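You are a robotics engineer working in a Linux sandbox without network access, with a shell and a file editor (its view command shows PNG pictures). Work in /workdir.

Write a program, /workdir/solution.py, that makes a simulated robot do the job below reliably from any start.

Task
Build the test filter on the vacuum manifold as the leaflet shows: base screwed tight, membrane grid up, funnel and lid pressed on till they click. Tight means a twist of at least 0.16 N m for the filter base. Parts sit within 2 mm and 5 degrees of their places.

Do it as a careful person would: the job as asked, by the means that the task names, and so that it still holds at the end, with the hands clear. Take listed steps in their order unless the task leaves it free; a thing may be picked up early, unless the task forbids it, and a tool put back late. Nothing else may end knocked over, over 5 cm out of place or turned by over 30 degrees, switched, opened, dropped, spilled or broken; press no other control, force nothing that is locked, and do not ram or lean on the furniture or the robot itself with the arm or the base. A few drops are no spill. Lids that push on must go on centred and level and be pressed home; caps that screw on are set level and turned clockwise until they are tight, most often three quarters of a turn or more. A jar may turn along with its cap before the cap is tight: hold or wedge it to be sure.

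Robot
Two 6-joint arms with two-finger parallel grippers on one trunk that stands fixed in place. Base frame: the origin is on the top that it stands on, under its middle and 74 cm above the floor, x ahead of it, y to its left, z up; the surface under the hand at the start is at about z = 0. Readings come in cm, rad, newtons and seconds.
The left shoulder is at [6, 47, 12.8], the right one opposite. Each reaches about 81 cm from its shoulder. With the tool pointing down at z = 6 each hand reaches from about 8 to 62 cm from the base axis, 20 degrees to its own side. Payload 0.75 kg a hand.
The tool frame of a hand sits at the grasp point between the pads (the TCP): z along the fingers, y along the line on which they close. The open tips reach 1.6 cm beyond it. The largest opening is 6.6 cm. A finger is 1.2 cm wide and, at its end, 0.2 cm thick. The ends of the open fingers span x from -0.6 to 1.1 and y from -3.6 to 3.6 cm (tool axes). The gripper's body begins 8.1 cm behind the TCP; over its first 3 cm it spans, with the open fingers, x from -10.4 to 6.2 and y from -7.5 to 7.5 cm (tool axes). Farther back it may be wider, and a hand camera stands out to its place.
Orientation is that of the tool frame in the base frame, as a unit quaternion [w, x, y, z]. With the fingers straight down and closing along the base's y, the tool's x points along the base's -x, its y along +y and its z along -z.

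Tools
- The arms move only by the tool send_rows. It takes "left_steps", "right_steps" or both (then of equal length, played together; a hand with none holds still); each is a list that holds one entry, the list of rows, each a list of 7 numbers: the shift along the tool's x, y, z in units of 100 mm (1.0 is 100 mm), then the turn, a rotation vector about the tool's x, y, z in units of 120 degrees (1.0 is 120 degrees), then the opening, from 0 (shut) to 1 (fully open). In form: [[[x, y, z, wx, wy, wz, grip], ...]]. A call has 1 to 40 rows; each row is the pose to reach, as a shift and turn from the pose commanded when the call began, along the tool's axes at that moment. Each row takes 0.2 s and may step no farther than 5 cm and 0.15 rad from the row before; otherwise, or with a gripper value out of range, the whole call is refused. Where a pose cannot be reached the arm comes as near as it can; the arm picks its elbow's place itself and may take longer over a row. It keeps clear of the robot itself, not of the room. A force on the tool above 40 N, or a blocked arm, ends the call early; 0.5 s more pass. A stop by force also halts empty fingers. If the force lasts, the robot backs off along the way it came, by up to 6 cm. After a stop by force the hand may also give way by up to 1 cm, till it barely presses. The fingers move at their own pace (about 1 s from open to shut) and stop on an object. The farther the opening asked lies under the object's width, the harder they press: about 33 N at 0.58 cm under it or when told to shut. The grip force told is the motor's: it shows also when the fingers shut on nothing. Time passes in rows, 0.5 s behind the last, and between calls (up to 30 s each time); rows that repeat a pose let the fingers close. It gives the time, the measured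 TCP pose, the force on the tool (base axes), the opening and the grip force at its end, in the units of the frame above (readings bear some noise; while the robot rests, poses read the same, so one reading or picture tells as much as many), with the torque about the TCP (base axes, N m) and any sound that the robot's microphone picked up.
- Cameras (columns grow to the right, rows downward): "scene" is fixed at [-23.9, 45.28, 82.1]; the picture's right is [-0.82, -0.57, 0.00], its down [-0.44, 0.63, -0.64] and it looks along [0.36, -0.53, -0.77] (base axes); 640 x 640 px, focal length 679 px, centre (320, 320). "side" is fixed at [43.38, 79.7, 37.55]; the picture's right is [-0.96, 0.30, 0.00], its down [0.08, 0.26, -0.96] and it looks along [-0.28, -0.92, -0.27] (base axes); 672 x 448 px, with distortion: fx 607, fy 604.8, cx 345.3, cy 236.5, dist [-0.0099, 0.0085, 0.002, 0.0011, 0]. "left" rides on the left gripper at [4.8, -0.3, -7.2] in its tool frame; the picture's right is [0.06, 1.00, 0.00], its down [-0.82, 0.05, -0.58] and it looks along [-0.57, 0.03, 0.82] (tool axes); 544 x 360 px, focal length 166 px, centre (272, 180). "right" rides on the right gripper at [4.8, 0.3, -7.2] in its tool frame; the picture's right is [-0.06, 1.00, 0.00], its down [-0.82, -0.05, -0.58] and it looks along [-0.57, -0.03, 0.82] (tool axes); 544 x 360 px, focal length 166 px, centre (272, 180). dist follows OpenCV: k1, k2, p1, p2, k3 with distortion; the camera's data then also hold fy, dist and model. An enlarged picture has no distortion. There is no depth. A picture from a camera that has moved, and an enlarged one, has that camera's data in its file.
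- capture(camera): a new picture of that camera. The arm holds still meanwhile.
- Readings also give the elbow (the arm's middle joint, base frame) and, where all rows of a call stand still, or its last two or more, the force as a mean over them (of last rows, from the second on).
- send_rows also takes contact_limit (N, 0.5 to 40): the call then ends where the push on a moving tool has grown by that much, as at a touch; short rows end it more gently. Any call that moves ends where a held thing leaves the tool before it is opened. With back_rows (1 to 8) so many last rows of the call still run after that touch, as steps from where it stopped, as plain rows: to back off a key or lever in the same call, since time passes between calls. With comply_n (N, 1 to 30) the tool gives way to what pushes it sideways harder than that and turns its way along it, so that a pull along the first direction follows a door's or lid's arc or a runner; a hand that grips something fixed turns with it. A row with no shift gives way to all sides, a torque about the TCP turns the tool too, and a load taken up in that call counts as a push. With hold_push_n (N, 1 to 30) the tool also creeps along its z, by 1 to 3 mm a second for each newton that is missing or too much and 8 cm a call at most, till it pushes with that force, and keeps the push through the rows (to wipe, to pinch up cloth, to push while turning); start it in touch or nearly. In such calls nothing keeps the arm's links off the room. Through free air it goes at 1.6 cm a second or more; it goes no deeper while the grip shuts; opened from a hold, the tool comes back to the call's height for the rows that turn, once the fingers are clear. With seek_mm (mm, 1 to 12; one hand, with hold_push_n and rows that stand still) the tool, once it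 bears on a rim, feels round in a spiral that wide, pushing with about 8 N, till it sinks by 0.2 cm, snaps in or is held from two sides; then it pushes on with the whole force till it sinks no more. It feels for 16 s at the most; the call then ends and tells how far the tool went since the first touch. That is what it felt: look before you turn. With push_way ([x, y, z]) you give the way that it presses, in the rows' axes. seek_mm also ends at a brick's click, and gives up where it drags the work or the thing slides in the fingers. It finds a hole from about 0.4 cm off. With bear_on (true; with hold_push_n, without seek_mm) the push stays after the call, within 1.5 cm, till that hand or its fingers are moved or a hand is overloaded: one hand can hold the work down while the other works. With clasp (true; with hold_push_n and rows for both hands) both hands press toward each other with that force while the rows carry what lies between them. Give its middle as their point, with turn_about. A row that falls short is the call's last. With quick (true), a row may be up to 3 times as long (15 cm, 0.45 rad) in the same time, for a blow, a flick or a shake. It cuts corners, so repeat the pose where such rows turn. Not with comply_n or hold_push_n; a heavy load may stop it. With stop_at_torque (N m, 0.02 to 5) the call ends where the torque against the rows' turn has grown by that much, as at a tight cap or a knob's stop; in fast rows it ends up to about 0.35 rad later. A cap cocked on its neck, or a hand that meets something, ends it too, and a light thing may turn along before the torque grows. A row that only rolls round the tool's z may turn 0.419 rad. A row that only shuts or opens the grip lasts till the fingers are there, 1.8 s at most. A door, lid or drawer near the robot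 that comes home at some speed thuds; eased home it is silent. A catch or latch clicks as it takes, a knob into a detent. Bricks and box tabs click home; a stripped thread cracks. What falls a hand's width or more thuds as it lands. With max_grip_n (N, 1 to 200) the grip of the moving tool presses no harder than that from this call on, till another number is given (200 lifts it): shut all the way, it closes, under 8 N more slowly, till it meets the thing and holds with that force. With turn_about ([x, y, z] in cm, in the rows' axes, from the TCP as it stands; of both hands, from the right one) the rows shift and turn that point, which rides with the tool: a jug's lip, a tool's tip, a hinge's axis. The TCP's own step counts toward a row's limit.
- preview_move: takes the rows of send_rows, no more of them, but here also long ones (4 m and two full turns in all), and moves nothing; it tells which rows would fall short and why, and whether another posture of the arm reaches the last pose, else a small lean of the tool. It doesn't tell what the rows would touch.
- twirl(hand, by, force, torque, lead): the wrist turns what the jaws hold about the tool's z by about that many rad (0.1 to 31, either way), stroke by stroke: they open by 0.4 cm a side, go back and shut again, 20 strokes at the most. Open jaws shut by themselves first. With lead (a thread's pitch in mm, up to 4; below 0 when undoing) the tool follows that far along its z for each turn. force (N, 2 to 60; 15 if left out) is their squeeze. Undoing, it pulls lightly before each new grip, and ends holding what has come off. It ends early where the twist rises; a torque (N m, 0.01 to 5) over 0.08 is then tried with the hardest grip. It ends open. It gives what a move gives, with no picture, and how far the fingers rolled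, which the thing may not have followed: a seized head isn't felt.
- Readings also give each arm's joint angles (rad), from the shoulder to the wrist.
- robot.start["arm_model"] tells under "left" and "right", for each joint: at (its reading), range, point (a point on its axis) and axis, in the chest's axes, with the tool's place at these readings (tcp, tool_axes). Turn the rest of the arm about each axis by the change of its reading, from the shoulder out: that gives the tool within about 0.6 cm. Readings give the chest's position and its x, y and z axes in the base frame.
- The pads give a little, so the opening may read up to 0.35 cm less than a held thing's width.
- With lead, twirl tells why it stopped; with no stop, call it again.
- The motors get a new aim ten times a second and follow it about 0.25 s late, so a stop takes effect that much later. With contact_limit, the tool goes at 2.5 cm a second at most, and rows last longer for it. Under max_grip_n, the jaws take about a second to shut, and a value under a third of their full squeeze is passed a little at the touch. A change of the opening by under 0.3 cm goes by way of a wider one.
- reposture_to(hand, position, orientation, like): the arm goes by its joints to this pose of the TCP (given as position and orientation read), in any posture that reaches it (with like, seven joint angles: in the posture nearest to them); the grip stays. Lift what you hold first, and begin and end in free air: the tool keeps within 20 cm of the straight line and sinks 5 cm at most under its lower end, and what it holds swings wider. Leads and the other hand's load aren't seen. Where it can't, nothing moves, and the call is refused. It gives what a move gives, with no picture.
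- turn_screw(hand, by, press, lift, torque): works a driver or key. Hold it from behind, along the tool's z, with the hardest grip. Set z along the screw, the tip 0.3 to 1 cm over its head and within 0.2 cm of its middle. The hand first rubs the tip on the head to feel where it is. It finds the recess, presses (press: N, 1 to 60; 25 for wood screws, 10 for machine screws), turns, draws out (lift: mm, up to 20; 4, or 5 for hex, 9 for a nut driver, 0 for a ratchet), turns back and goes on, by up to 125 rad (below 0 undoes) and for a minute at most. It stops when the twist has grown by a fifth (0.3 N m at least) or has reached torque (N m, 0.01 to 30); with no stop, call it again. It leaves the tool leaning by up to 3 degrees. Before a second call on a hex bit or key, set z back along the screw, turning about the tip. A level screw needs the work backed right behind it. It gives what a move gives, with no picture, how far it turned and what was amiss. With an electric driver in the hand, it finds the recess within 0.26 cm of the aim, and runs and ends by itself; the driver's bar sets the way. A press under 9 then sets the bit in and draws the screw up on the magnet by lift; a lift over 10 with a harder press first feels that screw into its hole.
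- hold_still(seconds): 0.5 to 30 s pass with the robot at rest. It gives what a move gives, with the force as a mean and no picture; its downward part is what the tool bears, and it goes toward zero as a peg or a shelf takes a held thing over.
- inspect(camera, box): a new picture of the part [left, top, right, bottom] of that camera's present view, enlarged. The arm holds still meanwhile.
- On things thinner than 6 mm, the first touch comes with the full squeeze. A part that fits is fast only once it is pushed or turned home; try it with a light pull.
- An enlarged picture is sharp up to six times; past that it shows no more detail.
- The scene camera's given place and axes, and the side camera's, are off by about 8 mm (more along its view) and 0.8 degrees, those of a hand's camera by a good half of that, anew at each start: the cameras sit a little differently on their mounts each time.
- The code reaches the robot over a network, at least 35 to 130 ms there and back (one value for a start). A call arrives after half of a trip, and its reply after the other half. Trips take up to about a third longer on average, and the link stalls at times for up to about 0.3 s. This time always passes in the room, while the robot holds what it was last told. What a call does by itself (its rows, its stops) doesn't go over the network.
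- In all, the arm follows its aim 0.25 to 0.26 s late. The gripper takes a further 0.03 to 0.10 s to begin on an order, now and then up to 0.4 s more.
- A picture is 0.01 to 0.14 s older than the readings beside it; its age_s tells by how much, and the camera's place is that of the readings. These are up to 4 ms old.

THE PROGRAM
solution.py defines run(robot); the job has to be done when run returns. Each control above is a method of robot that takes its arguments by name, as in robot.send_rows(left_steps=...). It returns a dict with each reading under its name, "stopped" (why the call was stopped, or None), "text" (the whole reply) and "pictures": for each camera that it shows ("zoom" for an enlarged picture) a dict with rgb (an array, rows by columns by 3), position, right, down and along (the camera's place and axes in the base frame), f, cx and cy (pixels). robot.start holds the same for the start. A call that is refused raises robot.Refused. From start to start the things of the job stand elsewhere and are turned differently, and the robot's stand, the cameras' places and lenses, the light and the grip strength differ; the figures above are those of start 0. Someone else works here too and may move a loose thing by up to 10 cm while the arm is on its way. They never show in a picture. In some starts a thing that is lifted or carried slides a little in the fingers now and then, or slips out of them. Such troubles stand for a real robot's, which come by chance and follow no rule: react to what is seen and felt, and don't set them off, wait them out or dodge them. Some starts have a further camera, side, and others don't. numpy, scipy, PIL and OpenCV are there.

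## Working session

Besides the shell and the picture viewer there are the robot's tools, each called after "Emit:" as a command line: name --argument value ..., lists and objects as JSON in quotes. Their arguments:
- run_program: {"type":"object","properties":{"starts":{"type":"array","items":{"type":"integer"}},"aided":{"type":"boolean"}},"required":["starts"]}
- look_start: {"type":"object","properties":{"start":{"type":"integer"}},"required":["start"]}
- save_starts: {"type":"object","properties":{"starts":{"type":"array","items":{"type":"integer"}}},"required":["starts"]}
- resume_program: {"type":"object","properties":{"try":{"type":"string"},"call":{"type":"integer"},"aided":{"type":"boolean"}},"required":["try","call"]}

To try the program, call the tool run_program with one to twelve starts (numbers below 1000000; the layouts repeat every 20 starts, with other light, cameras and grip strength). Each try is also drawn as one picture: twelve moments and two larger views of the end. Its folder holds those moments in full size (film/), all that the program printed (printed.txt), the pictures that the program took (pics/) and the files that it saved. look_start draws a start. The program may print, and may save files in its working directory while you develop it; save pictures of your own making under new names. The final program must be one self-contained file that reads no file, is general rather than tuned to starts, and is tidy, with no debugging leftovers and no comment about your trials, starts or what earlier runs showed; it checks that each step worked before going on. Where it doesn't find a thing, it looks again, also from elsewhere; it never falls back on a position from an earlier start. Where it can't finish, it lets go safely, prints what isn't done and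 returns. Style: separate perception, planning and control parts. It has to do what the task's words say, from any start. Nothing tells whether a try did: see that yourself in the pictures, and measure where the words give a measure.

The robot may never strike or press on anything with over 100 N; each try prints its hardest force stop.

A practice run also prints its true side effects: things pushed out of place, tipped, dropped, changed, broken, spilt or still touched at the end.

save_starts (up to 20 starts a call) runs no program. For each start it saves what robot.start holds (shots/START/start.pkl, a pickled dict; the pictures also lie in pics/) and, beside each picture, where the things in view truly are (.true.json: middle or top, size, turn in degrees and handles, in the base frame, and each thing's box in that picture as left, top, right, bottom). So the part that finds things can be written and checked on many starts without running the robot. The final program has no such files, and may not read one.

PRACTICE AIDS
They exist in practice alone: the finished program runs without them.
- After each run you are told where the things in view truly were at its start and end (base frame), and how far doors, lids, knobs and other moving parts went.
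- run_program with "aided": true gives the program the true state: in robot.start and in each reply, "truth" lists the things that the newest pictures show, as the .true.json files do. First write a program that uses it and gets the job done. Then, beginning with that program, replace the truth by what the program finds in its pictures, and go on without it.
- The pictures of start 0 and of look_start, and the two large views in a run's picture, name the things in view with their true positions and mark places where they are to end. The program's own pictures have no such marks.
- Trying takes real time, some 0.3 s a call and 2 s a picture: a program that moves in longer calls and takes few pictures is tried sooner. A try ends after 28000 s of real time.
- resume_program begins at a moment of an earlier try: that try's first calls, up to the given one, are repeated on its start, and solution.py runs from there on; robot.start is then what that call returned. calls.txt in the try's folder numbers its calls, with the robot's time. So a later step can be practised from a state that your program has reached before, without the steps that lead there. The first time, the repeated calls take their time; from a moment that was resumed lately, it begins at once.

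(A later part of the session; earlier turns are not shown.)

View /workdir/tmp/m.jpg

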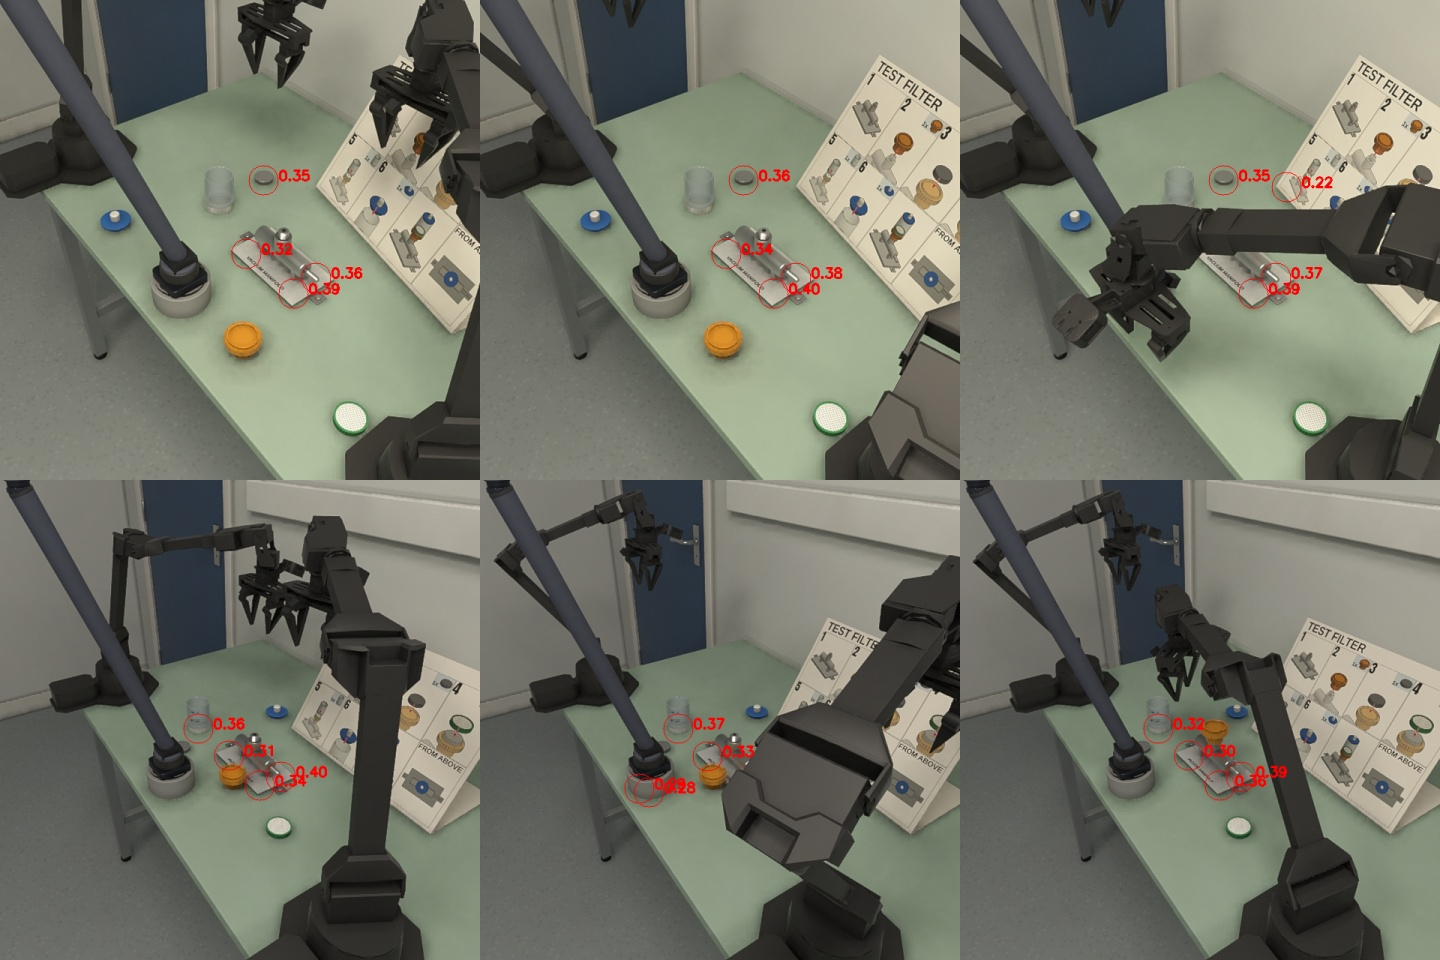

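```bash
cd /workdir; ls; cat mk.sh; wc -l src/*.py; cat src/a_base.py src/b_shapes.py
```

```text
__pycache__
build.sh
bundle.py
core.py
dev.py
exp1.py
exp2.py
exp3.py
exp4.py
exp5.py
exp6.py
hooks.py
hough.py
lg
lib.py
mk.sh
mont.py
pics
runs
shots
solution.py
src
start0
t_axis.py
t_bias.py
t_circ.py
t_coarse.py
t_col.py
t_err.py
t_eval.py
t_fall.py
t_fing.py
t_lay.py
t_nip.py
t_parts.py
t_pic.py
t_plate.py
t_plot.py
t_relay.py
t_rims.py
t_search.py
t_stack.py
t_truth.py
tmp
#!/bin/bash
cd /workdir; cat src/[a-y]_*.py > core.py; cat core.py "$@" > solution.py; python3 -m py_compile solution.py
   86 src/a_base.py
   65 src/b_shapes.py
  179 src/c_view.py
  206 src/d_fit.py
  205 src/e_plan.py
  156 src/f_arm.py
  412 src/g_job.py
 1309 total
"""Builds the test filter on the vacuum manifold.

The parts are found in the scene camera, then measured, held and guided with the hand
cameras: the outlines of the known shapes are fitted to enlarged pictures, so that the held
part and its seat are both known in the frame of the fingers, whatever the arm's own errors.

Lengths are in cm and angles in rad. A pose is a 4 x 4 matrix.
"""
import re
from dataclasses import dataclass, replace

import cv2
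import numpy as np
from scipy.ndimage import gaussian_filter1d, maximum_filter
from scipy.spatial.transform import Rotation

# ======================================================================================
# Geometry
# ======================================================================================

UP = np.array([0.0, 0.0, 1.0])
FINGERS_DOWN = np.diag([-1.0, 1.0, -1.0])


def make_pose(position=(0, 0, 0), rotation=np.eye(3)):
    pose = np.eye(4)
    pose[:3, :3], pose[:3, 3] = rotation, position
    return pose


def inverse(pose):
    return make_pose(-pose[:3, :3].T @ pose[:3, 3], pose[:3, :3].T)


def apply(pose, points):
    return np.asarray(points) @ pose[:3, :3].T + pose[:3, 3]


def turn(vector):
    return Rotation.from_rotvec(vector).as_matrix()


def turn_vector(rotation):
    return Rotation.from_matrix(rotation).as_rotvec()


def turn_between(a, b):
    """The smallest rotation vector that takes the unit vector a to b."""
    normal = np.cross(a, b)
    size = np.linalg.norm(normal)
    return normal * np.arctan2(size, a @ b) / max(size, 1e-12)


def offset(start, end):
    """The shift and the rotation vector from one pose to another."""
    return np.r_[end[:3, 3] - start[:3, 3], turn_vector(end[:3, :3] @ start[:3, :3].T)]


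def upright(position, yaw=0.0):
    return make_pose(position, turn(UP * yaw))


def pointing_down(position, yaw):
    return make_pose(position, turn(UP * yaw) @ FINGERS_DOWN)


def yaw_of(pose):
    """The heading of a thing that stands upright or of a tool that points down."""
    return np.arctan2(-pose[0, 1], pose[1, 1])


def aside(pose, other):
    """How far apart two poses are, seen from above."""
    return np.hypot(*(pose[:2, 3] - other[:2, 3]))


def lean(pose):
    """The angle between a pose's z axis and the vertical."""
    return np.arccos(min(abs(pose[2, 2]), 1.0))


def ramp(values, low, high):
    """0 at low, 1 at high, and level beyond both."""
    return np.clip((values - low) / (high - low), 0.0, 1.0)


# ======================================================================================
# The things of the job
# ======================================================================================


@dataclass(frozen=True)
class Rim:
    """A circular edge of a round part, and how it shows in a picture."""
    radius: float
    height: float
    side: str          # the stretch that shows: "all", "near" or "far"
    channel: str       # the colour channel that steps across it
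    inside: int        # +1 where that channel is higher inside the circle, else -1
    outline: bool = False


@dataclass(frozen=True)
class Part:
    name: str
    colour: str
    radius: float
    band: tuple        # the heights between which the part is that wide
    height: float
    grip: tuple        # its width where it is gripped, and the height of the fingertips there
    seat: float        # the height of its foot above the bench, once it is in place
    entry: float       # how far it sinks to there from where it first can touch
    rims: tuple


BASE = Part("filter base", "orange", 2.88, (2.1, 3.2), 3.6, (5.7, 1.05), 7.5, 1.45, (
    Rim(2.91, 3.15, "far", "orange", 1, True), Rim(2.9, 2.14, "near", "orange", 1, True),
    Rim(2.46, 3.57, "far", "orange", 1, True), Rim(2.44, 3.6, "near", "light", 1),
    Rim(2.125, 3.43, "far", "light", -1)))
DISC = Part("support disc", "steel", 2.1, (0.1, 0.9), 1.0, (4.2, 0.48), 10.72, 0.4, (
    Rim(2.09, 0.9, "far", "dull", 1, True), Rim(2.09, 0.9, "near", "plain", 1, True)))
RING = Part("membrane ring", "green", 2.44, (0.0, 1.0), 1.0, (4.9, 0.3), 11.1, 0.65, (
    Rim(2.425, 1.0, "far", "green", 1, True), Rim(2.425, 0.0, "near", "green", 1, True),
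    Rim(2.13, 1.0, "near", "green", -1), Rim(2.13, 0.88, "far", "light", 1)))
FUNNEL = Part("filter funnel", "clear", 2.87, (0.0, 7.5), 7.5, (5.7, 4.4), 10.7, 1.4, (
    Rim(2.89, 7.45, "far", "cool", 1, True), Rim(2.875, 1.3, "near", "cool", 1, True),
    Rim(2.16, 1.5, "far", "light", -1), Rim(2.555, 1.8, "far", "light", 1)))
LID = Part("vented lid", "blue", 2.95, (0.7, 1.05), 2.6, (1.8, 1.55), 17.55, 0.7, (
    Rim(2.9, 1.0, "far", "blue", 1, True), Rim(2.9, 0.7, "near", "blue", 1, True),
    Rim(0.9, 2.45, "far", "blue", -1), Rim(0.9, 1.1, "near", "blue", -1)))
PARTS = (BASE, DISC, RING, FUNNEL, LID)

PLATE = np.array([8.44, 4.96, 0.8])     # the manifold's plate: half length, half width, top
NIPPLE = 9.0                            # the top of its nipple
TAB = np.array([10.75, 1.2, 0.2])       # the lugs at its ends
EASEL = np.array([9.65, 21.0, 26.5])    # the leaflet's easel: half depth, half width, top


# One finger in the tool frame, with y counted from its pad: the corners of its tip's outline
# as the hand camera sees it, and its whole body.
FINGERTIP = np.array([(1.24, 0.86, -0.9), (0.62, 0.14, 1.6), (0.62, 0, 1.6), (-0.38, 0, 1.6), (-0.78, 0, -0.9)])
FINGER = np.vstack([FINGERTIP, [(2.25, 1.9, -4.5), (-1.75, 0, -4.5), (1.95, 0, -4.5), (-1.75, 1.9, -4.5)]])

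OPENING = 6.6                           # of the open fingers
TIP = 1.6                               # how far they reach beyond the TCP


def stack_top(built):
    return built[-1].seat + built[-1].height if built else NIPPLE
```

```bash
cd /workdir; cat src/c_view.py src/d_fit.py
```

```text
# ======================================================================================
# Perception: pictures and colours
# ======================================================================================


def log_colours(rgb):
    """Per pixel: log(red / green), log(blue / green) and log(green)."""
    logs = np.log(cv2.GaussianBlur(rgb.astype(np.float32), (0, 0), 0.7) + 4.0)
    return np.dstack([logs[..., 0] - logs[..., 1], logs[..., 2] - logs[..., 1], logs[..., 1]])


def bench_colour(rgb):
    """The pale green of the bench in a picture; other colours are judged against it."""
    colours = log_colours(rgb).reshape(-1, 3)
    red, blue, light = colours.T
    usable = (abs(red - blue) < 0.3) & (light > 3.9) & (red + blue > -0.45)
    greenest = np.percentile((red + blue)[usable], 4)
    return np.median(colours[usable & (red + blue < greenest + 0.06)], axis=0)


def camera_pose(picture):
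    axes = np.column_stack([picture["right"], picture["down"], picture["along"]])
    return make_pose(picture["position"], Rotation.from_matrix(axes).as_matrix())


def zoom_box(pixels, size):
    """The smallest box of the picture's own shape that holds these pixels."""
    low, high = np.clip([pixels.min(0), pixels.max(0)], 0, size)
    half = size * max(*((high - low) / size), 1 / 6) / 2
    middle = np.clip((low + high) / 2, half, size - half)
    return [int(round(edge)) for edge in (*(middle - half), *(middle + half))]


class View:
    """A picture, the pose of its camera, and the colour maps drawn from it."""

    def __init__(self, picture, bench, camera=None):
        self.rgb = picture["rgb"]
        self.camera = camera_pose(picture) if camera is None else camera
        self.focal = picture["f"]
        self.centre = np.array([picture["cx"], picture["cy"]]) - 0.5
        self.size = np.array(self.rgb.shape[1::-1])
        red, blue, light = np.moveaxis(log_colours(self.rgb) - bench.astype(np.float32), 2, 0)
        grey, warm = red + blue, red - blue
        bench_pixels = (abs(grey) < 0.05) & (abs(warm) < 0.1) & (light > -0.8)
        if bench_pixels.mean() > 0.05:
            light = light - np.median(light[bench_pixels])
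        lit = ramp(light, -1.05, -0.8)
        # Edge channels, scaled so that a clean edge is a step of about 1. Of several, any may show the edge.
        greyness, warmth = np.clip(grey, -0.1, 0.3) / 0.2, np.clip(warm, 0.05, 0.8) / 0.6
        self.channels = {
            "light": [np.exp(light) / 0.3], "dark": [np.clip(-light, 0.2, 1.4) / 0.8],
            "grey": [greyness], "cool": [np.clip(-warm, -0.025, 0.14) / 0.07],
            "green": [np.clip(-red, -0.1, 0.45) / 0.3], "orange": [warmth],
            "blue": [np.clip(-warm, 0, 0.9) / 0.7], "plain": [greyness, -warmth],
            "dull": [greyness, -warmth, -np.clip(light, -1, 0.3) / 0.5]}
        # Classes, from 0 to 1.
        self.classes = {
            "bench": ramp(abs(grey), 0.1, 0.05) * ramp(abs(warm), 0.2, 0.12) * ramp(light, -1.4, -1.1),
            "orange": ramp(warm, 0.25, 0.45), "blue": ramp(red, -0.05, -0.15) * ramp(blue, 0.2, 0.35),
            "green": ramp(grey, -0.12, -0.3), "lit": lit,
            "steel": ramp(grey, 0.1, 0.16) * ramp(abs(warm), 0.13, 0.08) * lit,
            "clear": ramp(grey, 0.04, 0.08) * ramp(grey, 0.24, 0.18) * ramp(warm, 0.02, -0.02)
            * ramp(warm, -0.2, -0.14) * lit,
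            "paper": ramp(grey, 0.1, 0.15) * ramp(warm, 0.05, 0.1) * ramp(warm, 0.35, 0.25) * lit}

    def project(self, points):
        local = apply(inverse(self.camera), points)
        return self.centre + self.focal * local[..., :2] / np.maximum(local[..., 2:], 1e-3)

    def lift(self, pixel, height):
        """The point at that height which a pixel shows."""
        ray = self.camera[:3, :3] @ np.r_[(pixel - self.centre) / self.focal, 1.0]
        return self.camera[:3, 3] + ray * (height - self.camera[2, 3]) / ray[2]

    def shows(self, pixels, margin=0):
        return np.all((pixels >= margin) & (pixels <= self.size - 1 - margin), axis=-1)

    @staticmethod
    def sample(image, pixels, outside=0.0):
        flat = np.clip(pixels, -1e4, 1e4).reshape(-1, 2).astype(np.float32)
        padded = np.pad(flat, ((0, -len(flat) % 1024), (0, 0))).reshape(-1, 1024, 2)
        values = cv2.remap(image.astype(np.float32), padded, None, cv2.INTER_LINEAR, borderValue=outside)
        return values.ravel()[:len(flat)].reshape(pixels.shape[:-1])

    def share(self, name, points, outside=0.0):
        """How far each of these points of the room shows the named class."""
        return self.sample(self.classes[name], self.project(points), outside)


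# ======================================================================================
# Perception: searching the bench
# ======================================================================================


def grid(low, high, step):
    xs, ys = (np.arange(a, b + 1e-6, step) for a, b in zip(low, high))
    return np.stack([*np.meshgrid(xs, ys, indexing="ij"), np.zeros((len(xs), len(ys)))], axis=-1)


def peaks(scores, spots, floor, count=4):
    """The best local maxima of a score map, as (score, spot)."""
    found = (scores == maximum_filter(scores, 9)) & (scores > floor)
    return [(scores[found][i], spots[found][i]) for i in np.argsort(-scores[found])[:count]]


def silhouette(part, spots, eye, grow):
    """Points along the outline that the part has from the eye at each spot, grown outward."""
    toward = eye - spots
    heading = np.arctan2(toward[..., 1], toward[..., 0])[..., None]
    reach = np.linalg.norm(toward[..., :2], axis=-1, keepdims=True)
    near = np.arccos(np.minimum(part.radius / np.maximum(reach, 1e-3), 1.0))
    around = np.linspace(-np.pi, np.pi, 20, endpoint=False) + 0 * heading
    heights = np.where(abs(around) < near, *part.band)
    if part is FUNNEL:
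        flank = np.tile(np.linspace(*part.band, 6)[1:-1], 2) + 0 * heading
        around = np.concatenate([around, near * np.repeat([-1, 1], 4)], axis=-1)
        heights = np.concatenate([heights, flank], axis=-1)
    radius = part.radius + grow
    offsets = [radius * np.cos(heading + around), radius * np.sin(heading + around), heights]
    return spots[..., None, :] + np.stack(offsets, axis=-1)


def search_part(view, part, spots):
    """Candidates for the part's foot among the spots: its colour within, the bench around."""
    eye = view.camera[:3, 3]
    inset = {RING: 0.2, FUNNEL: 0.5}.get(part, 0.35)
    edge = view.share(part.colour, silhouette(part, spots, eye, -inset))
    around = view.share("bench", silhouette(part, spots, eye, 0.55))
    core = silhouette(part, spots, eye, -1.1)
    filling = 1 - view.share("bench", core) if part is RING else view.share(part.colour, core)
    scores = (edge * around).mean(-1) * (0.3 + 0.7 * edge.mean(-1)) * filling.mean(-1)
    return peaks(scores, spots, 0.04)


def rectangle(half_length, half_width, height, count):
    along, across = np.linspace(-1, 1, 2 * count), np.linspace(-1, 1, count)
    points = [(half_length * a, half_width * s, height) for a in along for s in (-1, 1)]
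    return np.array(points + [(half_length * s, half_width * a, height) for a in across for s in (-1, 1)])


def search_shape(score, low, high, yaws, step):
    """The best (score, pose) of an upright shape over a region: a coarse pass, then a fine one."""
    for _ in range(2):
        spots = grid(low, high, step)
        scores = np.array([score(lambda points: spots[..., None, :] + points @ turn(UP * yaw).T)
                           for yaw in yaws])
        k, i, j = np.unravel_index(scores.argmax(), scores.shape)
        best = scores.max(), upright(spots[i, j], yaws[k])
        low, high = spots[i, j, :2] - 1.5 * step, spots[i, j, :2] + 1.5 * step
        yaws, step = yaws[k] + np.linspace(-1, 1, 9) * (yaws[1] - yaws[0]), step / 4
    return best


def search_manifold(view):
    inner = rectangle(PLATE[0] - 0.7, PLATE[1] - 0.7, PLATE[2], 6)
    outer = rectangle(PLATE[0] + 0.9, PLATE[1] + 0.9, PLATE[2] / 2, 6)

    def score(placed):
        steel = view.share("steel", placed(inner))
        return (steel * view.share("bench", placed(outer))).mean(-1) * steel.mean(-1)
    return search_shape(score, (6, -20), (32, 20), np.radians(np.arange(0, 180, 6)), 0.8)[1]


def search_easel(view):
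    """The easel's pose; its x axis points from the foot of the leaflet toward its back."""
    def face(rises, sides):
        return np.array([(EASEL[0] * (1.9 * r - 1), EASEL[1] * s, EASEL[2] * r) for r in rises for s in sides])
    inner = face((0.04, 0.2, 0.5, 0.9), np.linspace(-0.95, 0.95, 9))
    before = np.array([(-EASEL[0] - 1.2, EASEL[1] * s, 0) for s in np.linspace(-1, 1, 9)])
    outer = np.vstack([before, face((0.02, 0.08), (-1.06, 1.06))])

    def score(placed):
        return view.share("paper", placed(inner), 0.5).mean(-1) * view.share("bench", placed(outer), 0.4).mean(-1)
    yaws = np.radians(np.arange(-30, 31, 5))
    return max(search_shape(score, (25, -40), (65, 40), yaws, 1.5),
               search_shape(score, (-45, -40), (-5, 40), yaws + np.pi, 1.5), key=lambda found: found[0])[1]


# ======================================================================================
# Perception: fitting known shapes to a picture
# ======================================================================================


@dataclass
class Contour:
    """Points of an edge, in an order that has the inside on the left as the camera sees it."""
    points: np.ndarray
    tangents: np.ndarray
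    channel: str
    inside: int
    outline: bool = True


@dataclass
class Fit:
    pose: np.ndarray
    support: float     # the share of the edge points in sight that the picture bears out
    count: int         # how many these are


def line(start, end, channel, count):
    start, end = np.array(start, float), np.array(end, float)
    direction = (end - start) / np.linalg.norm(end - start)
    return Contour(np.linspace(start, end, count), np.tile(direction, (count, 1)), channel, 1)


def rim_contours(rims, eye):
    """The stretches of these rims that the eye sees, and the flanks of a tall part."""
    heading, contours = np.arctan2(eye[1], eye[0]), []

    def grazing(rim):
        return np.arccos(min(rim.radius / max(np.hypot(eye[0], eye[1]), 1e-3), 1.0))

    def points_of(rim, angles):
        return np.column_stack([rim.radius * np.cos(heading + angles), rim.radius * np.sin(heading + angles),
                                np.full(len(angles), rim.height)])

    for rim in rims:
        around = np.linspace(-np.pi, np.pi, int(24 + 24 * rim.radius), endpoint=False)
        seen = (rim.side == "all") | ((abs(around) < grazing(rim)) == (rim.side == "near"))
        points = points_of(rim, around)
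        for other in rims:
            if rim.outline and other.outline and other is not rim:
                crossing = eye + (points - eye) * (other.height - eye[2]) / (rim.height - eye[2])
                seen &= np.hypot(crossing[:, 0], crossing[:, 1]) > other.radius - 0.01
        if seen.any():
            tangents = np.cross(UP, points) / rim.radius
            contours.append(Contour(points[seen], tangents[seen], rim.channel, rim.inside, rim.outline))
    if rims[0].height - rims[-1].height > 4 and grazing(rims[0]) > 0.3:
        for side in (1, -1):
            ends = [points_of(rim, np.array([side * grazing(rim)]))[0] for rim in rims[1::-1]]
            contours.append(line(*ends[::side], rims[0].channel, 20))
    return contours


def plate_contours():
    (length, width, top), contours = PLATE, []
    for side in (1, -1):
        mirror = np.array([side, side, 1])
        for start, end, count in (((length - 0.4, width), (0.4 - length, width), 50),
                                  ((length, 0.4 - width), (length, -TAB[1] - 0.5), 14),
                                  ((length, TAB[1] + 0.5), (length, width - 0.4), 14)):
            contours.append(line(mirror * (*start, top), mirror * (*end, top), "grey", count))
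    return contours


def stack_contours(built, eye):
    """The outline of the highest fixed part on the manifold, in the manifold's frame."""
    part = FUNNEL if FUNNEL in built else BASE
    return rim_contours([replace(rim, height=rim.height + part.seat) for rim in part.rims if rim.outline], eye)


def project_contour(view, contour, pose):
    """A contour's points, their pixels, and its directions along and inward in the picture."""
    points = apply(pose, contour.points)
    pixels = view.project(points)
    along = view.project(points + 0.01 * contour.tangents @ pose[:3, :3].T) - pixels
    along /= np.maximum(np.linalg.norm(along, axis=1, keepdims=True), 1e-9)
    return points, pixels, along, along[:, ::-1] * (1, -1)


def find_edges(view, contour, pose, reach, hidden):
    """Looks across a contour for its edge. Gives points, normals, edge pixels, strengths, in sight."""
    points, pixels, along, normals = project_contour(view, contour, pose)
    steps = np.arange(-np.ceil(reach) - 4, np.ceil(reach) + 5)
    across = pixels[:, None] + steps[:, None] * normals[:, None]
    lanes = across + np.array([-2, 0, 2])[:, None, None, None] * along[:, None]
    profiles = [view.sample(channel, lanes).mean(0) for channel in view.channels[contour.channel]]
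    slope = np.max(4.5 * contour.inside * gaussian_filter1d(profiles, 1.2, axis=2, order=1), axis=0)
    free = view.shows(across, 4) & (view.sample(hidden, across) < 0.5)
    crest = (slope >= np.roll(slope, 1, 1)) & (slope > np.roll(slope, -1, 1)) & (abs(steps) <= reach + 0.5)
    merit = np.minimum(slope, 0.9 + 0.1 * slope) * crest * free * np.exp(-0.5 * (steps / reach) ** 2)
    best, each = np.clip(merit.argmax(1), 1, len(steps) - 2), np.arange(len(points))
    before, at, after = (slope[each, best + k] for k in (-1, 0, 1))
    found = steps[best] + np.clip(0.5 * (before - after) / np.minimum(before - 2 * at + after, -1e-6), -1, 1)
    strength = ramp(at, 0.15, 0.5) * (merit.max(1) > 0)
    return points, normals, pixels + found[:, None] * normals, strength, free[:, len(steps) // 2]


def slide_shape(view, contours, pose, search, slack, hidden):
    """Shifts a pose sideways, by up to search (px), to where its outline fits best."""
    steps = np.arange(-search, search + 1, slack / 2)
    shifts = np.stack(np.meshgrid(steps, steps), axis=-1).reshape(-1, 1, 2)
    score, middles = 0.0, []
    for contour in contours:
        points, pixels, _, normals = (x[::2] for x in project_contour(view, contour, pose))
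        within, without = pixels + shifts + slack * normals, pixels + shifts - slack * normals
        step = np.max([contour.inside * (view.sample(channel, within) - view.sample(channel, without))
                       for channel in view.channels[contour.channel]], axis=0)
        blind = np.maximum(view.sample(hidden, within, 1.0), view.sample(hidden, without, 1.0))
        score = score + np.where(blind > 0.5, 0.3, np.clip(step, -0.3, 0.8)).sum(1)
        middles.append(points)
    middle = np.vstack(middles).mean(0)
    moved = view.lift(view.project(middle) + shifts[np.argmax(score), 0], middle[2])
    return make_pose(moved - middle) @ pose


def fit_shape(view, shape, guess, shift, tilt, search, hidden=None):
    """Fits a shape's pose to the picture.

    shape(eye) gives the contours seen from an eye in the shape's frame. The pose may leave the
    guess by about shift and tilt. The outline is also sought as far as search to each side of
    the guess, and lower and higher.
    """
    hidden = np.zeros(view.rgb.shape[:2], np.float32) if hidden is None else hidden
    outline = [c for c in shape(apply(inverse(guess), view.camera[:3, 3])) if c.outline]
    depth = apply(inverse(view.camera) @ guess, np.vstack([c.points for c in outline]))[:, 2].mean()
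    per_cm = view.focal / max(depth, 3.0)
    best = refine_shape(view, shape, guess, shift, tilt, per_cm, hidden)
    for rise in (0, -0.5, 0.5, -1.0, -1.6):
        if best.support < 0.9:
            start = make_pose(UP * rise) @ guess
            start = slide_shape(view, outline, start, search * per_cm, max(0.2 * per_cm, 2.0), hidden)
            fit = refine_shape(view, shape, start, shift, tilt, per_cm, hidden)
            best = fit if fit.support > best.support + 0.03 else best
    return best


def refine_shape(view, shape, guess, shift, tilt, per_cm, hidden):
    """Draws the contours to the nearest edges, from a good guess."""
    pose = guess
    prior = np.diag(1 / np.r_[shift * np.ones(3), tilt * np.ones(3)] ** 2)
    for pixels in np.geomspace(max(0.3 * per_cm, 4.0), 2.5, 6):
        contours = [c for c in shape(apply(inverse(pose), view.camera[:3, 3])) if c.outline or pixels < 7]
        found = [find_edges(view, c, pose, pixels, hidden) for c in contours]
        points, normals, edges, strength, in_sight = (np.concatenate(x) for x in zip(*found))
        local = apply(inverse(pose), points)
        for scale in pixels * np.array([1.0, 0.6, 0.35, 0.25]):
            points = apply(pose, local)
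            here = view.project(points)
            errors = ((edges - here) * normals).sum(1)
            slopes = np.column_stack([((view.project(points + 1e-3 * axis) - here) * normals).sum(1) * 1e3
                                      for axis in np.eye(3)])
            jacobian = np.hstack([slopes, np.cross(points - pose[:3, 3], slopes)])
            trust = strength / (1 + (errors / scale) ** 2) ** 2 / (3 * scale) ** 2
            step = np.linalg.solve(jacobian.T @ (jacobian * trust[:, None]) + prior,
                                   jacobian.T @ (trust * errors) - prior @ offset(guess, pose))
            pose = make_pose(pose[:3, 3] + step[:3], turn(step[3:]) @ pose[:3, :3])
    good = in_sight & (strength > 0.2) & (abs(errors) < 1.5)
    return Fit(pose, good.sum() / max(in_sight.sum(), 1), int(good.sum()))


def finger_contours(opening):
    """The outline of the fingertips, in the tool frame."""
    contours = []
    for side in (1, -1):
        corners = (FINGERTIP + (0, opening / 2, 0)) * (1, side, 1)
        for first, count in ((0, 16), (2, 12), (3, 20)):
            start, end = corners[first:first + 2][::side]
            contours.append(line(0.92 * start + 0.08 * end, 0.08 * start + 0.92 * end, "dark", count))
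    return contours


def finger_bodies(opening):
    return [(FINGER + (0, opening / 2, 0)) * (1, side, 1) for side in (1, -1)]


def round_body(circles):
    around = np.linspace(0, 2 * np.pi, 24, endpoint=False)
    return np.array([(r * np.cos(a), r * np.sin(a), z) for r, z in circles for a in around])


def part_body(part, margin=0.0):
    circles = [(part.radius, z) for z in part.band] + [(rim.radius, rim.height) for rim in part.rims]
    return round_body([(r + margin, z) for r, z in circles + [(0.6 * part.radius, 0.0)]])


def manifold_bodies(built):
    """The pipe with its hose barb, and the nipple or the parts built on it."""
    pipe = [(x, 1.7 * np.cos(a), 4 + 1.7 * np.sin(a)) for x in (-7, 7) for a in np.arange(8) * np.pi / 4]
    top = stack_top(built)
    stack = round_body([(1.5, 5), (1.5, 7.8)] + ([(3.0, 10), (3.0, top)] if built else [(1.0, top)]))
    return [np.array(pipe + [(-10, 0, 4), (10, 0, 4)]), stack]


def cover(view, bodies, margin=5):
    """The pixels that these convex bodies hide."""
    mask = np.zeros(view.rgb.shape[:2], np.uint8)
    for body in bodies:
        cv2.fillConvexPoly(mask, cv2.convexHull(np.clip(view.project(body), -2e4, 2e4).astype(np.int32)), 1)
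    return cv2.dilate(mask, np.ones((2 * margin + 1,) * 2, np.uint8)).astype(np.float32)
```

```bash
cd /workdir; cat src/e_plan.py src/f_arm.py
```

```text
# ======================================================================================
# Planning: clear grasps and routes
# ======================================================================================

FEET = {"left": np.array([6.0, 47.0, 0.0]), "right": np.array([6.0, -47.0, 0.0])}    # of the arms
REACH = 59.0                            # from the shoulder to the wrist, with a little to spare
WRIST = 7.2                             # the wrist's height over the shoulder, less the TCP's over the bench


@dataclass
class Block:
    """An obstacle on the bench: an upright box with rounded corners, or with no sides a cylinder."""
    pose: np.ndarray
    radius: float
    top: float
    half: tuple = (0.0, 0.0)

    def distance(self, points):
        flat = apply(inverse(self.pose), points)[..., :2]
        side = np.linalg.norm(np.maximum(abs(flat) - self.half, 0), axis=-1) - self.radius
        above = points[..., 2] - self.top
        return np.hypot(np.maximum(side, 0), np.maximum(above, 0)) + np.minimum(np.maximum(side, above), 0)


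def robot_blocks():
    pole = [Block(upright((x, 0, 0)), radius, top)
            for x, radius, top in ((0, 4.6, 4.5), (0, 3.3, 9), (-2, 2, 16), (-5, 2, 26), (-8, 2, 60))]
    return pole + [Block(upright(foot), 9.0, 2.0) for foot in FEET.values()]


def manifold_blocks(pose, built):
    level = upright(pose[:3, 3] * (1, 1, 0), yaw_of(pose))
    return [Block(level, 0, PLATE[2], PLATE[:2]), Block(level, 1.7, 5.8, (8.5, 0)),
            Block(level, 3.0 if built else 1.5, stack_top(built))]


def easel_blocks(pose):
    """The leaning leaflet as a flight of steps, and the wall behind it."""
    depth, width, top = EASEL
    steps = [Block(pose @ upright((depth * rise, 0, 0)), 0, top * (rise + 1 / 16), (depth * (1 - rise), width))
             for rise in np.arange(8) / 8]
    return steps + [Block(pose @ upright((depth + 15, 0, 0)), 0, 100, (10, 60))]


def gripper_points(opening):
    """Points on the outside of the gripper, in the tool frame."""
    fingers = [(0.2 + x * (0.6 + 0.2 * back), side * (opening / 2 + 0.2 + 0.3 * back), TIP - back)
               for back in (0, 2, 4, 6, 8) for x in (-1, 1) for side in (-1, 1)]
    rail = [(x, y, z) for x in (-3, 3) for y in np.linspace(-7.5, 7.5, 7) for z in (-8.1, -12)]
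    mounts = ((4, -6.5), (6.2, -6.5), (6.2, -11), (-6, -9), (-10.4, -10), (-14, -12), (-14, -17))
    return np.array(fingers + rail + [(x, y, z) for x, z in mounts for y in (-2.5, 0, 2.5)])


def distances(blocks, points):
    return np.min([block.distance(points) for block in blocks], axis=0)


def clearances(blocks, poses, points):
    """For each pose of the tool, how near these points of it come to any block."""
    return distances(blocks, np.array([apply(pose, points) for pose in poses])).min(-1)


def raised(pose, height):
    return make_pose(UP * height) @ pose


def over(goal, pose, gap):
    """The tool's pose at a gap above a goal, for a tool that comes straight down from this pose.

    The arm misreads its tilt, so what stands upright seems to lean: the tool keeps to the place
    where the goal's axis passes its present height.
    """
    height = pose[2, 3] - goal[2, 3]
    return make_pose(UP * gap + height * (goal[:3, 2] / goal[2, 2] - UP) * (lean(goal) < 0.12)) @ goal


def blend(start, end, share):
    step = share * offset(start, end)
    return make_pose(start[:3, 3] + step[:3], turn(step[3:]) @ start[:3, :3])


def fill_in(poses, stride, swing=0.12):
    """The poses along straight legs through these, at most a stride and a swing apart."""
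    path = []
    for start, end in zip(poses, poses[1:]):
        leg = offset(start, end)
        count = int(max(np.linalg.norm(leg[:3]) / stride, np.linalg.norm(leg[3:]) / swing)) + 1
        path += [blend(start, end, (k + 1) / count) for k in range(count)]
    return path


def bearing(hand, position):
    """The heading from the arm's foot to a place."""
    return np.arctan2(*(position - FEET[hand])[1::-1])


def ceiling(hand, position):
    """How high the arm can hold its TCP over a place, with the fingers down."""
    return np.sqrt(max(REACH ** 2 - np.sum((position - FEET[hand])[:2] ** 2), 0)) - WRIST


def wrist_roll(hand, pose):
    return (yaw_of(pose) - bearing(hand, pose[:3, 3]) + np.pi) % (2 * np.pi) - np.pi


def halfway(hand, start, goal, place):
    """The tool over a place, with its wrist rolled half of the way: the short way round may be barred."""
    return pointing_down(place, bearing(hand, place) + (wrist_roll(hand, start) + wrist_roll(hand, goal)) / 2)


def plain_hold(part, slant=0.0):
    """A hold is the tool's pose in the frame of the part. This one leans about the line of closing."""
    tips = pointing_down(UP * (part.grip[1] + 0.5 * abs(slant)), 0)
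    return tips @ make_pose(rotation=turn((0, slant, 0))) @ make_pose((0, 0, -TIP))


def tool_pose(pose, yaw, hold):
    """The tool's pose, at a heading, that has this hold on a round part at that pose."""
    level = make_pose(pose[:3, 3], turn(turn_between(UP, pose[:3, 2])))
    return level @ upright((0, 0, 0), yaw - yaw_of(hold)) @ hold


def stance_choices(hand, spot, holds, blocks):
    """(cost, heading, hold) for the tool over a spot, the best first: clear of all else, and upright."""
    points, ahead, choices = gripper_points(OPENING), bearing(hand, spot), []
    for hold in holds:
        for roll in np.radians(np.arange(-150, 151, 15)):
            pose = tool_pose(upright(spot), ahead + roll, hold)
            room = clearances(blocks, [raised(pose, height) for height in (0, 4, 8)], points).min()
            if room > 0.3:
                cost = 3 / min(room, 5.0) + 12 * lean(hold) + 0.5 * abs(roll)
                choices.append((cost, ahead + roll, hold))
    return sorted(choices, key=lambda choice: choice[0])


def route_choices(hand, start, goal, blocks, points, lowest):
    """Clear routes, the best first: up, across by way of a corner, and down."""
    def at_height(pose, height):
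        return raised(pose, max(min(height, ceiling(hand, pose[:3, 3])) - pose[2, 3], 0))

    middle = (start[:3, 3] + goal[:3, 3]) / 2
    corners = [middle] + [np.array([x, y, 0]) for x in (13, 20, 27) for y in (start[1, 3], middle[1], goal[1, 3])]
    needed, routes = min(1.5, clearances(blocks, [start, goal], points).min() - 0.3), []
    for height in np.unique(np.maximum([middle[2], 12, 16, 20, 24, 28], max(min(start[2, 3], goal[2, 3]), lowest))):
        for corner in corners:
            between = at_height(halfway(hand, start, goal, corner * (1, 1, 0)), height)
            route = [start, at_height(start, height), between, at_height(goal, height), goal]
            room = clearances(blocks, fill_in(route, 2.0, 0.25), points)
            if room.min() > needed and between[2, 3] >= min(start[2, 3], goal[2, 3]) - 0.1:
                length = np.linalg.norm(np.diff([pose[:3, 3] for pose in route], axis=0), axis=1).sum()
                routes.append((length + 2 * np.maximum(4 - room, 0).sum(), route[1:]))
    return [route for _, route in sorted(routes, key=lambda entry: entry[0])]


def free_spots(part, hands, blocks):
    """Places on the bench with room around them that all these hands reach, the best first."""
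    spots = grid((8, -30), (32, 30), 1.5).reshape(-1, 3)
    spots = spots[[min(ceiling(hand, spot) for hand in hands) > part.height + 7 for spot in spots]]
    low, high = (distances(blocks, spots + UP * height) for height in (0, part.grip[1] + 9))
    merit = np.minimum(np.minimum(low - part.radius, high - 6), 5) - 0.02 * np.linalg.norm(spots - (18, 0, 0), axis=1)
    return [spots[i] for i in np.argsort(-merit) if low[i] > part.radius + 1.5]


class Bench:
    """What is known of the things on the bench."""

    def __init__(self):
        self.manifold = None                # its pose, as the building arm reads it
        self.built = []                     # the parts that are in place on it
        self.easel = []
        self.loose = list(PARTS)            # the parts that lie on the bench
        self.spots = {}                     # where they were last seen
        self.misses = []                    # (part, spot) where a close look has found nothing

    def fixtures(self):
        return robot_blocks() + ([] if self.manifold is None else manifold_blocks(self.manifold, self.built))

    def blocks(self, without=None):
        parts = [Block(upright(spot), part.radius, part.height)
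                 for part, spot in self.spots.items() if part is not without]
        return self.fixtures() + self.easel + parts

    def seat(self, part):
        return self.manifold @ make_pose(UP * part.seat)

    def note_parts(self, view, around=None):
        """Notes where a view shows loose parts, on the whole bench or closely around a spot; gives those."""
        spots = grid((-8, -48), (44, 48), 0.4) if around is None else grid(around[:2] - 14, around[:2] + 14, 0.25)
        seen = {}
        for part in (part for part in (BASE, LID, RING, FUNNEL, DISC) if part in self.loose):
            taken = list(seen.values()) + [spot for missed, spot in self.misses if missed is part]
            for score, spot in search_part(view, part, spots):
                moved = np.linalg.norm(spot - self.spots.get(part, spot)) > 4
                free = distances(self.fixtures(), spot) > 0.5 and distances(self.easel, spot) > -1
                if score > (0.45 if moved else 0.2) and free and all(np.linalg.norm(spot - t) > 3 for t in taken):
                    seen[part] = spot
                    if moved or around is not None or part not in self.spots:
                        self.spots[part] = spot
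                    break
        return seen

    def strike_out(self, part):
        self.misses.append((part, self.spots.pop(part)))


# ======================================================================================
# Control: one arm and its camera
# ======================================================================================


class Trouble(Exception):
    """A step has not worked."""


class Link:
    """Passes calls on to the robot, and counts the snap fits that are heard to be fast."""

    def __init__(self, robot):
        self.robot, self.start, self.snaps = robot, robot.start, 0

    def call(self, name, **arguments):
        try:
            reply = getattr(self.robot, name)(**arguments)
        except self.robot.Refused as refusal:
            raise Trouble(f"the robot has refused a call ({refusal})") from refusal
        for sound in re.findall("snap|click|pop", " ".join(re.findall("heard:.*", reply["text"]))):
            self.snaps = max(self.snaps + (-1 if sound == "pop" else 1), 0)
        return reply


class Arm:
    def __init__(self, link, hand):
        self.link, self.hand, self.opening = link, hand, 1.0
        self.note(link.start)
        picture = link.start["pictures"][hand]
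        self.mount = inverse(self.pose) @ camera_pose(picture)
        self.camera = self.mount            # in the frame of the fingers, once that is measured
        self.bench = bench_colour(picture["rgb"])
        self.wide = View(picture, self.bench, np.eye(4))
        self.home = pointing_down(FEET[hand] * (0, 0.9, 0) + (21, 0, 30), 0)

    def note(self, reply):
        w, *xyz = reply[f"{self.hand}_orientation"]
        self.pose = make_pose(reply[f"{self.hand}_position"], Rotation.from_quat([*xyz, w]).as_matrix())
        self.width = reply[f"{self.hand}_width"]
        return reply

    # ---- moving -----------------------------------------------------------------------

    def steps(self, path, origin):
        rows, last = [], np.zeros(3)
        for leg in (inverse(origin) @ pose for pose in path):
            vector = turn_vector(leg[:3, :3])
            if np.linalg.norm(vector - last) > np.pi:       # more than half a turn from the origin
                vector *= 1 - 2 * np.pi / np.linalg.norm(vector)
            rows.append([*leg[:3, 3] / 10, *vector / (2 * np.pi / 3), self.opening])
            last = vector
        return {f"{self.hand}_steps": [np.array(rows).tolist()]}

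    def send(self, path, origin, **options):
        return self.note(self.link.call("send_rows", **self.steps(path, origin), **options))

    def preview(self, route):
        """What the robot has against a route; nothing if it is in reach."""
        path = fill_in([self.pose] + route, 8.0, 0.5)
        text = self.link.call("preview_move", **self.steps(path, self.pose))["text"]
        return text if "fall short" in text else ""

    def follow(self, route, stride=3.0, **options):
        """Moves along straight legs through these poses."""
        path = [self.pose] + fill_in([self.pose] + route, stride)
        for first in range(0, len(path) - 1, 40):
            reply = self.send(path[first + 1:first + 41], path[first], **options)
            if reply["stopped"]:
                raise Trouble(reply["stopped"])

    def settle(self, goal, across, along, stride=0.5, slack=2.6):
        """Creeps to a pose, against the joints' friction, till the readings agree with it.

        It rises or sinks in short strides, and only while it is in line with the goal. It gives
        up where it trails the way down by more than the slack.
        """
        start, asked = self.pose[2, 3], 0.0
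        for _ in range(14 + int(abs(goal[2, 3] - start) / stride)):
            error = offset(self.pose, goal)
            if aside(self.pose, goal) < across and abs(error[2]) < along and np.linalg.norm(error[3:]) < 0.02:
                return
            step = error * (0.8, 0.8, 0.8, 0.4, 0.4, 0.7)
            step[2] = np.clip(step[2], -stride, stride) * (aside(self.pose, goal) < across + 0.12)
            asked += step[2]
            if self.pose[2, 3] - start - asked > slack:
                return
            self.follow([make_pose(self.pose[:3, 3] + step[:3], turn(step[3:]) @ self.pose[:3, :3])], 1.0)

    def guide(self, aim, gaps, across):
        """Comes down to each of these heights over a goal that aim() measures anew; gives the goal."""
        goal = aim()
        for gap in gaps:
            for _ in range(3):
                self.settle(over(goal, self.pose, gap), across + 0.03 * gap, 0.12 + 0.1 * gap)
                goal = aim()
                if aside(self.pose, over(goal, self.pose, gap)) < 2 * across + 0.03 * gap:
                    break
        return goal

    def grip(self, width):
        self.opening = float(np.clip(width / OPENING, 0, 1))
        self.send([self.pose] * 3, self.pose)

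    def push(self, force, **options):
        """Bears straight down with that force."""
        self.send([self.pose] * 7, self.pose, hold_push_n=force, push_way=(-self.pose[2, :3]).tolist(), **options)

    def roll(self, angle, pace, **options):
        """Turns clockwise about the tool's own axis, by that pace a row; tells whether it has been stopped."""
        angles = np.linspace(0, angle, int(abs(angle) / pace) + 2)[1:]
        path = [self.pose @ make_pose(rotation=turn((0, 0, angle))) for angle in angles]
        return bool(self.send(path, self.pose, **options)["stopped"])

    # ---- looking ----------------------------------------------------------------------

    def look(self, points=None):
        """A view in the base frame as this arm reads it, enlarged about the points if any are given."""
        if points is None:
            picture = self.link.call("capture", camera=self.hand)["pictures"][self.hand]
        else:
            box = zoom_box(self.wide.project(apply(inverse(self.pose @ self.camera), points)), self.wide.size)
            picture = self.link.call("inspect", camera=self.hand, box=box)["pictures"]["zoom"]
        self.pose = camera_pose(picture) @ inverse(self.mount)
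        return View(picture, self.bench, self.pose @ self.camera)

    def fingers(self):
        return [apply(self.pose, body) for body in finger_bodies(self.width)]

    def calibrate(self):
        """Measures where the camera sits from how it sees the open fingertips."""
        self.bench = bench_colour(self.look().rgb)
        view = self.look(apply(self.pose, [(x, y, z) for x in (-1, 2) for y in (-5, 5) for z in (-1, 2.5)]))
        fit = fit_shape(view, lambda eye: finger_contours(self.width), self.pose, 0.5, 0.008, 1.5)
        if fit.support > 0.6:
            self.camera = inverse(fit.pose) @ view.camera
        return fit.support > 0.6

    def measure_part(self, part, guess, shift, tilt, search):
        view = self.look(apply(guess, part_body(part, 0.5 + 0.7 * search)))
        hidden = cover(view, [] if part is FUNNEL else self.fingers())
        return fit_shape(view, lambda eye: rim_contours(part.rims, eye), guess, shift, tilt, search, hidden)

    def measure_manifold(self, guess, built, search, load=None):
        """Fits the manifold's plate; then tilts that pose till the parts built on it fit as well."""
        view = self.look(apply(guess, rectangle(*PLATE[:2] + 1 + 0.6 * search, PLATE[2], 2)))
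        carried = [apply(load.pose, part_body(load.part))] if load else []
        hidden = cover(view, self.fingers() + carried + [apply(guess, body) for body in manifold_bodies(built)])
        fit = fit_shape(view, lambda eye: plate_contours(), guess, (2, 2, 0.5), 0.1, search, hidden)
        if built:
            hidden = cover(view, self.fingers() + ([] if load and load.part is FUNNEL else carried))
            stack = refine_shape(view, lambda eye: stack_contours(built, eye), fit.pose, 0.01, 0.02,
                                 view.focal / 14, hidden)
            fit.pose = stack.pose if stack.count > 12 else fit.pose
        return fit
```

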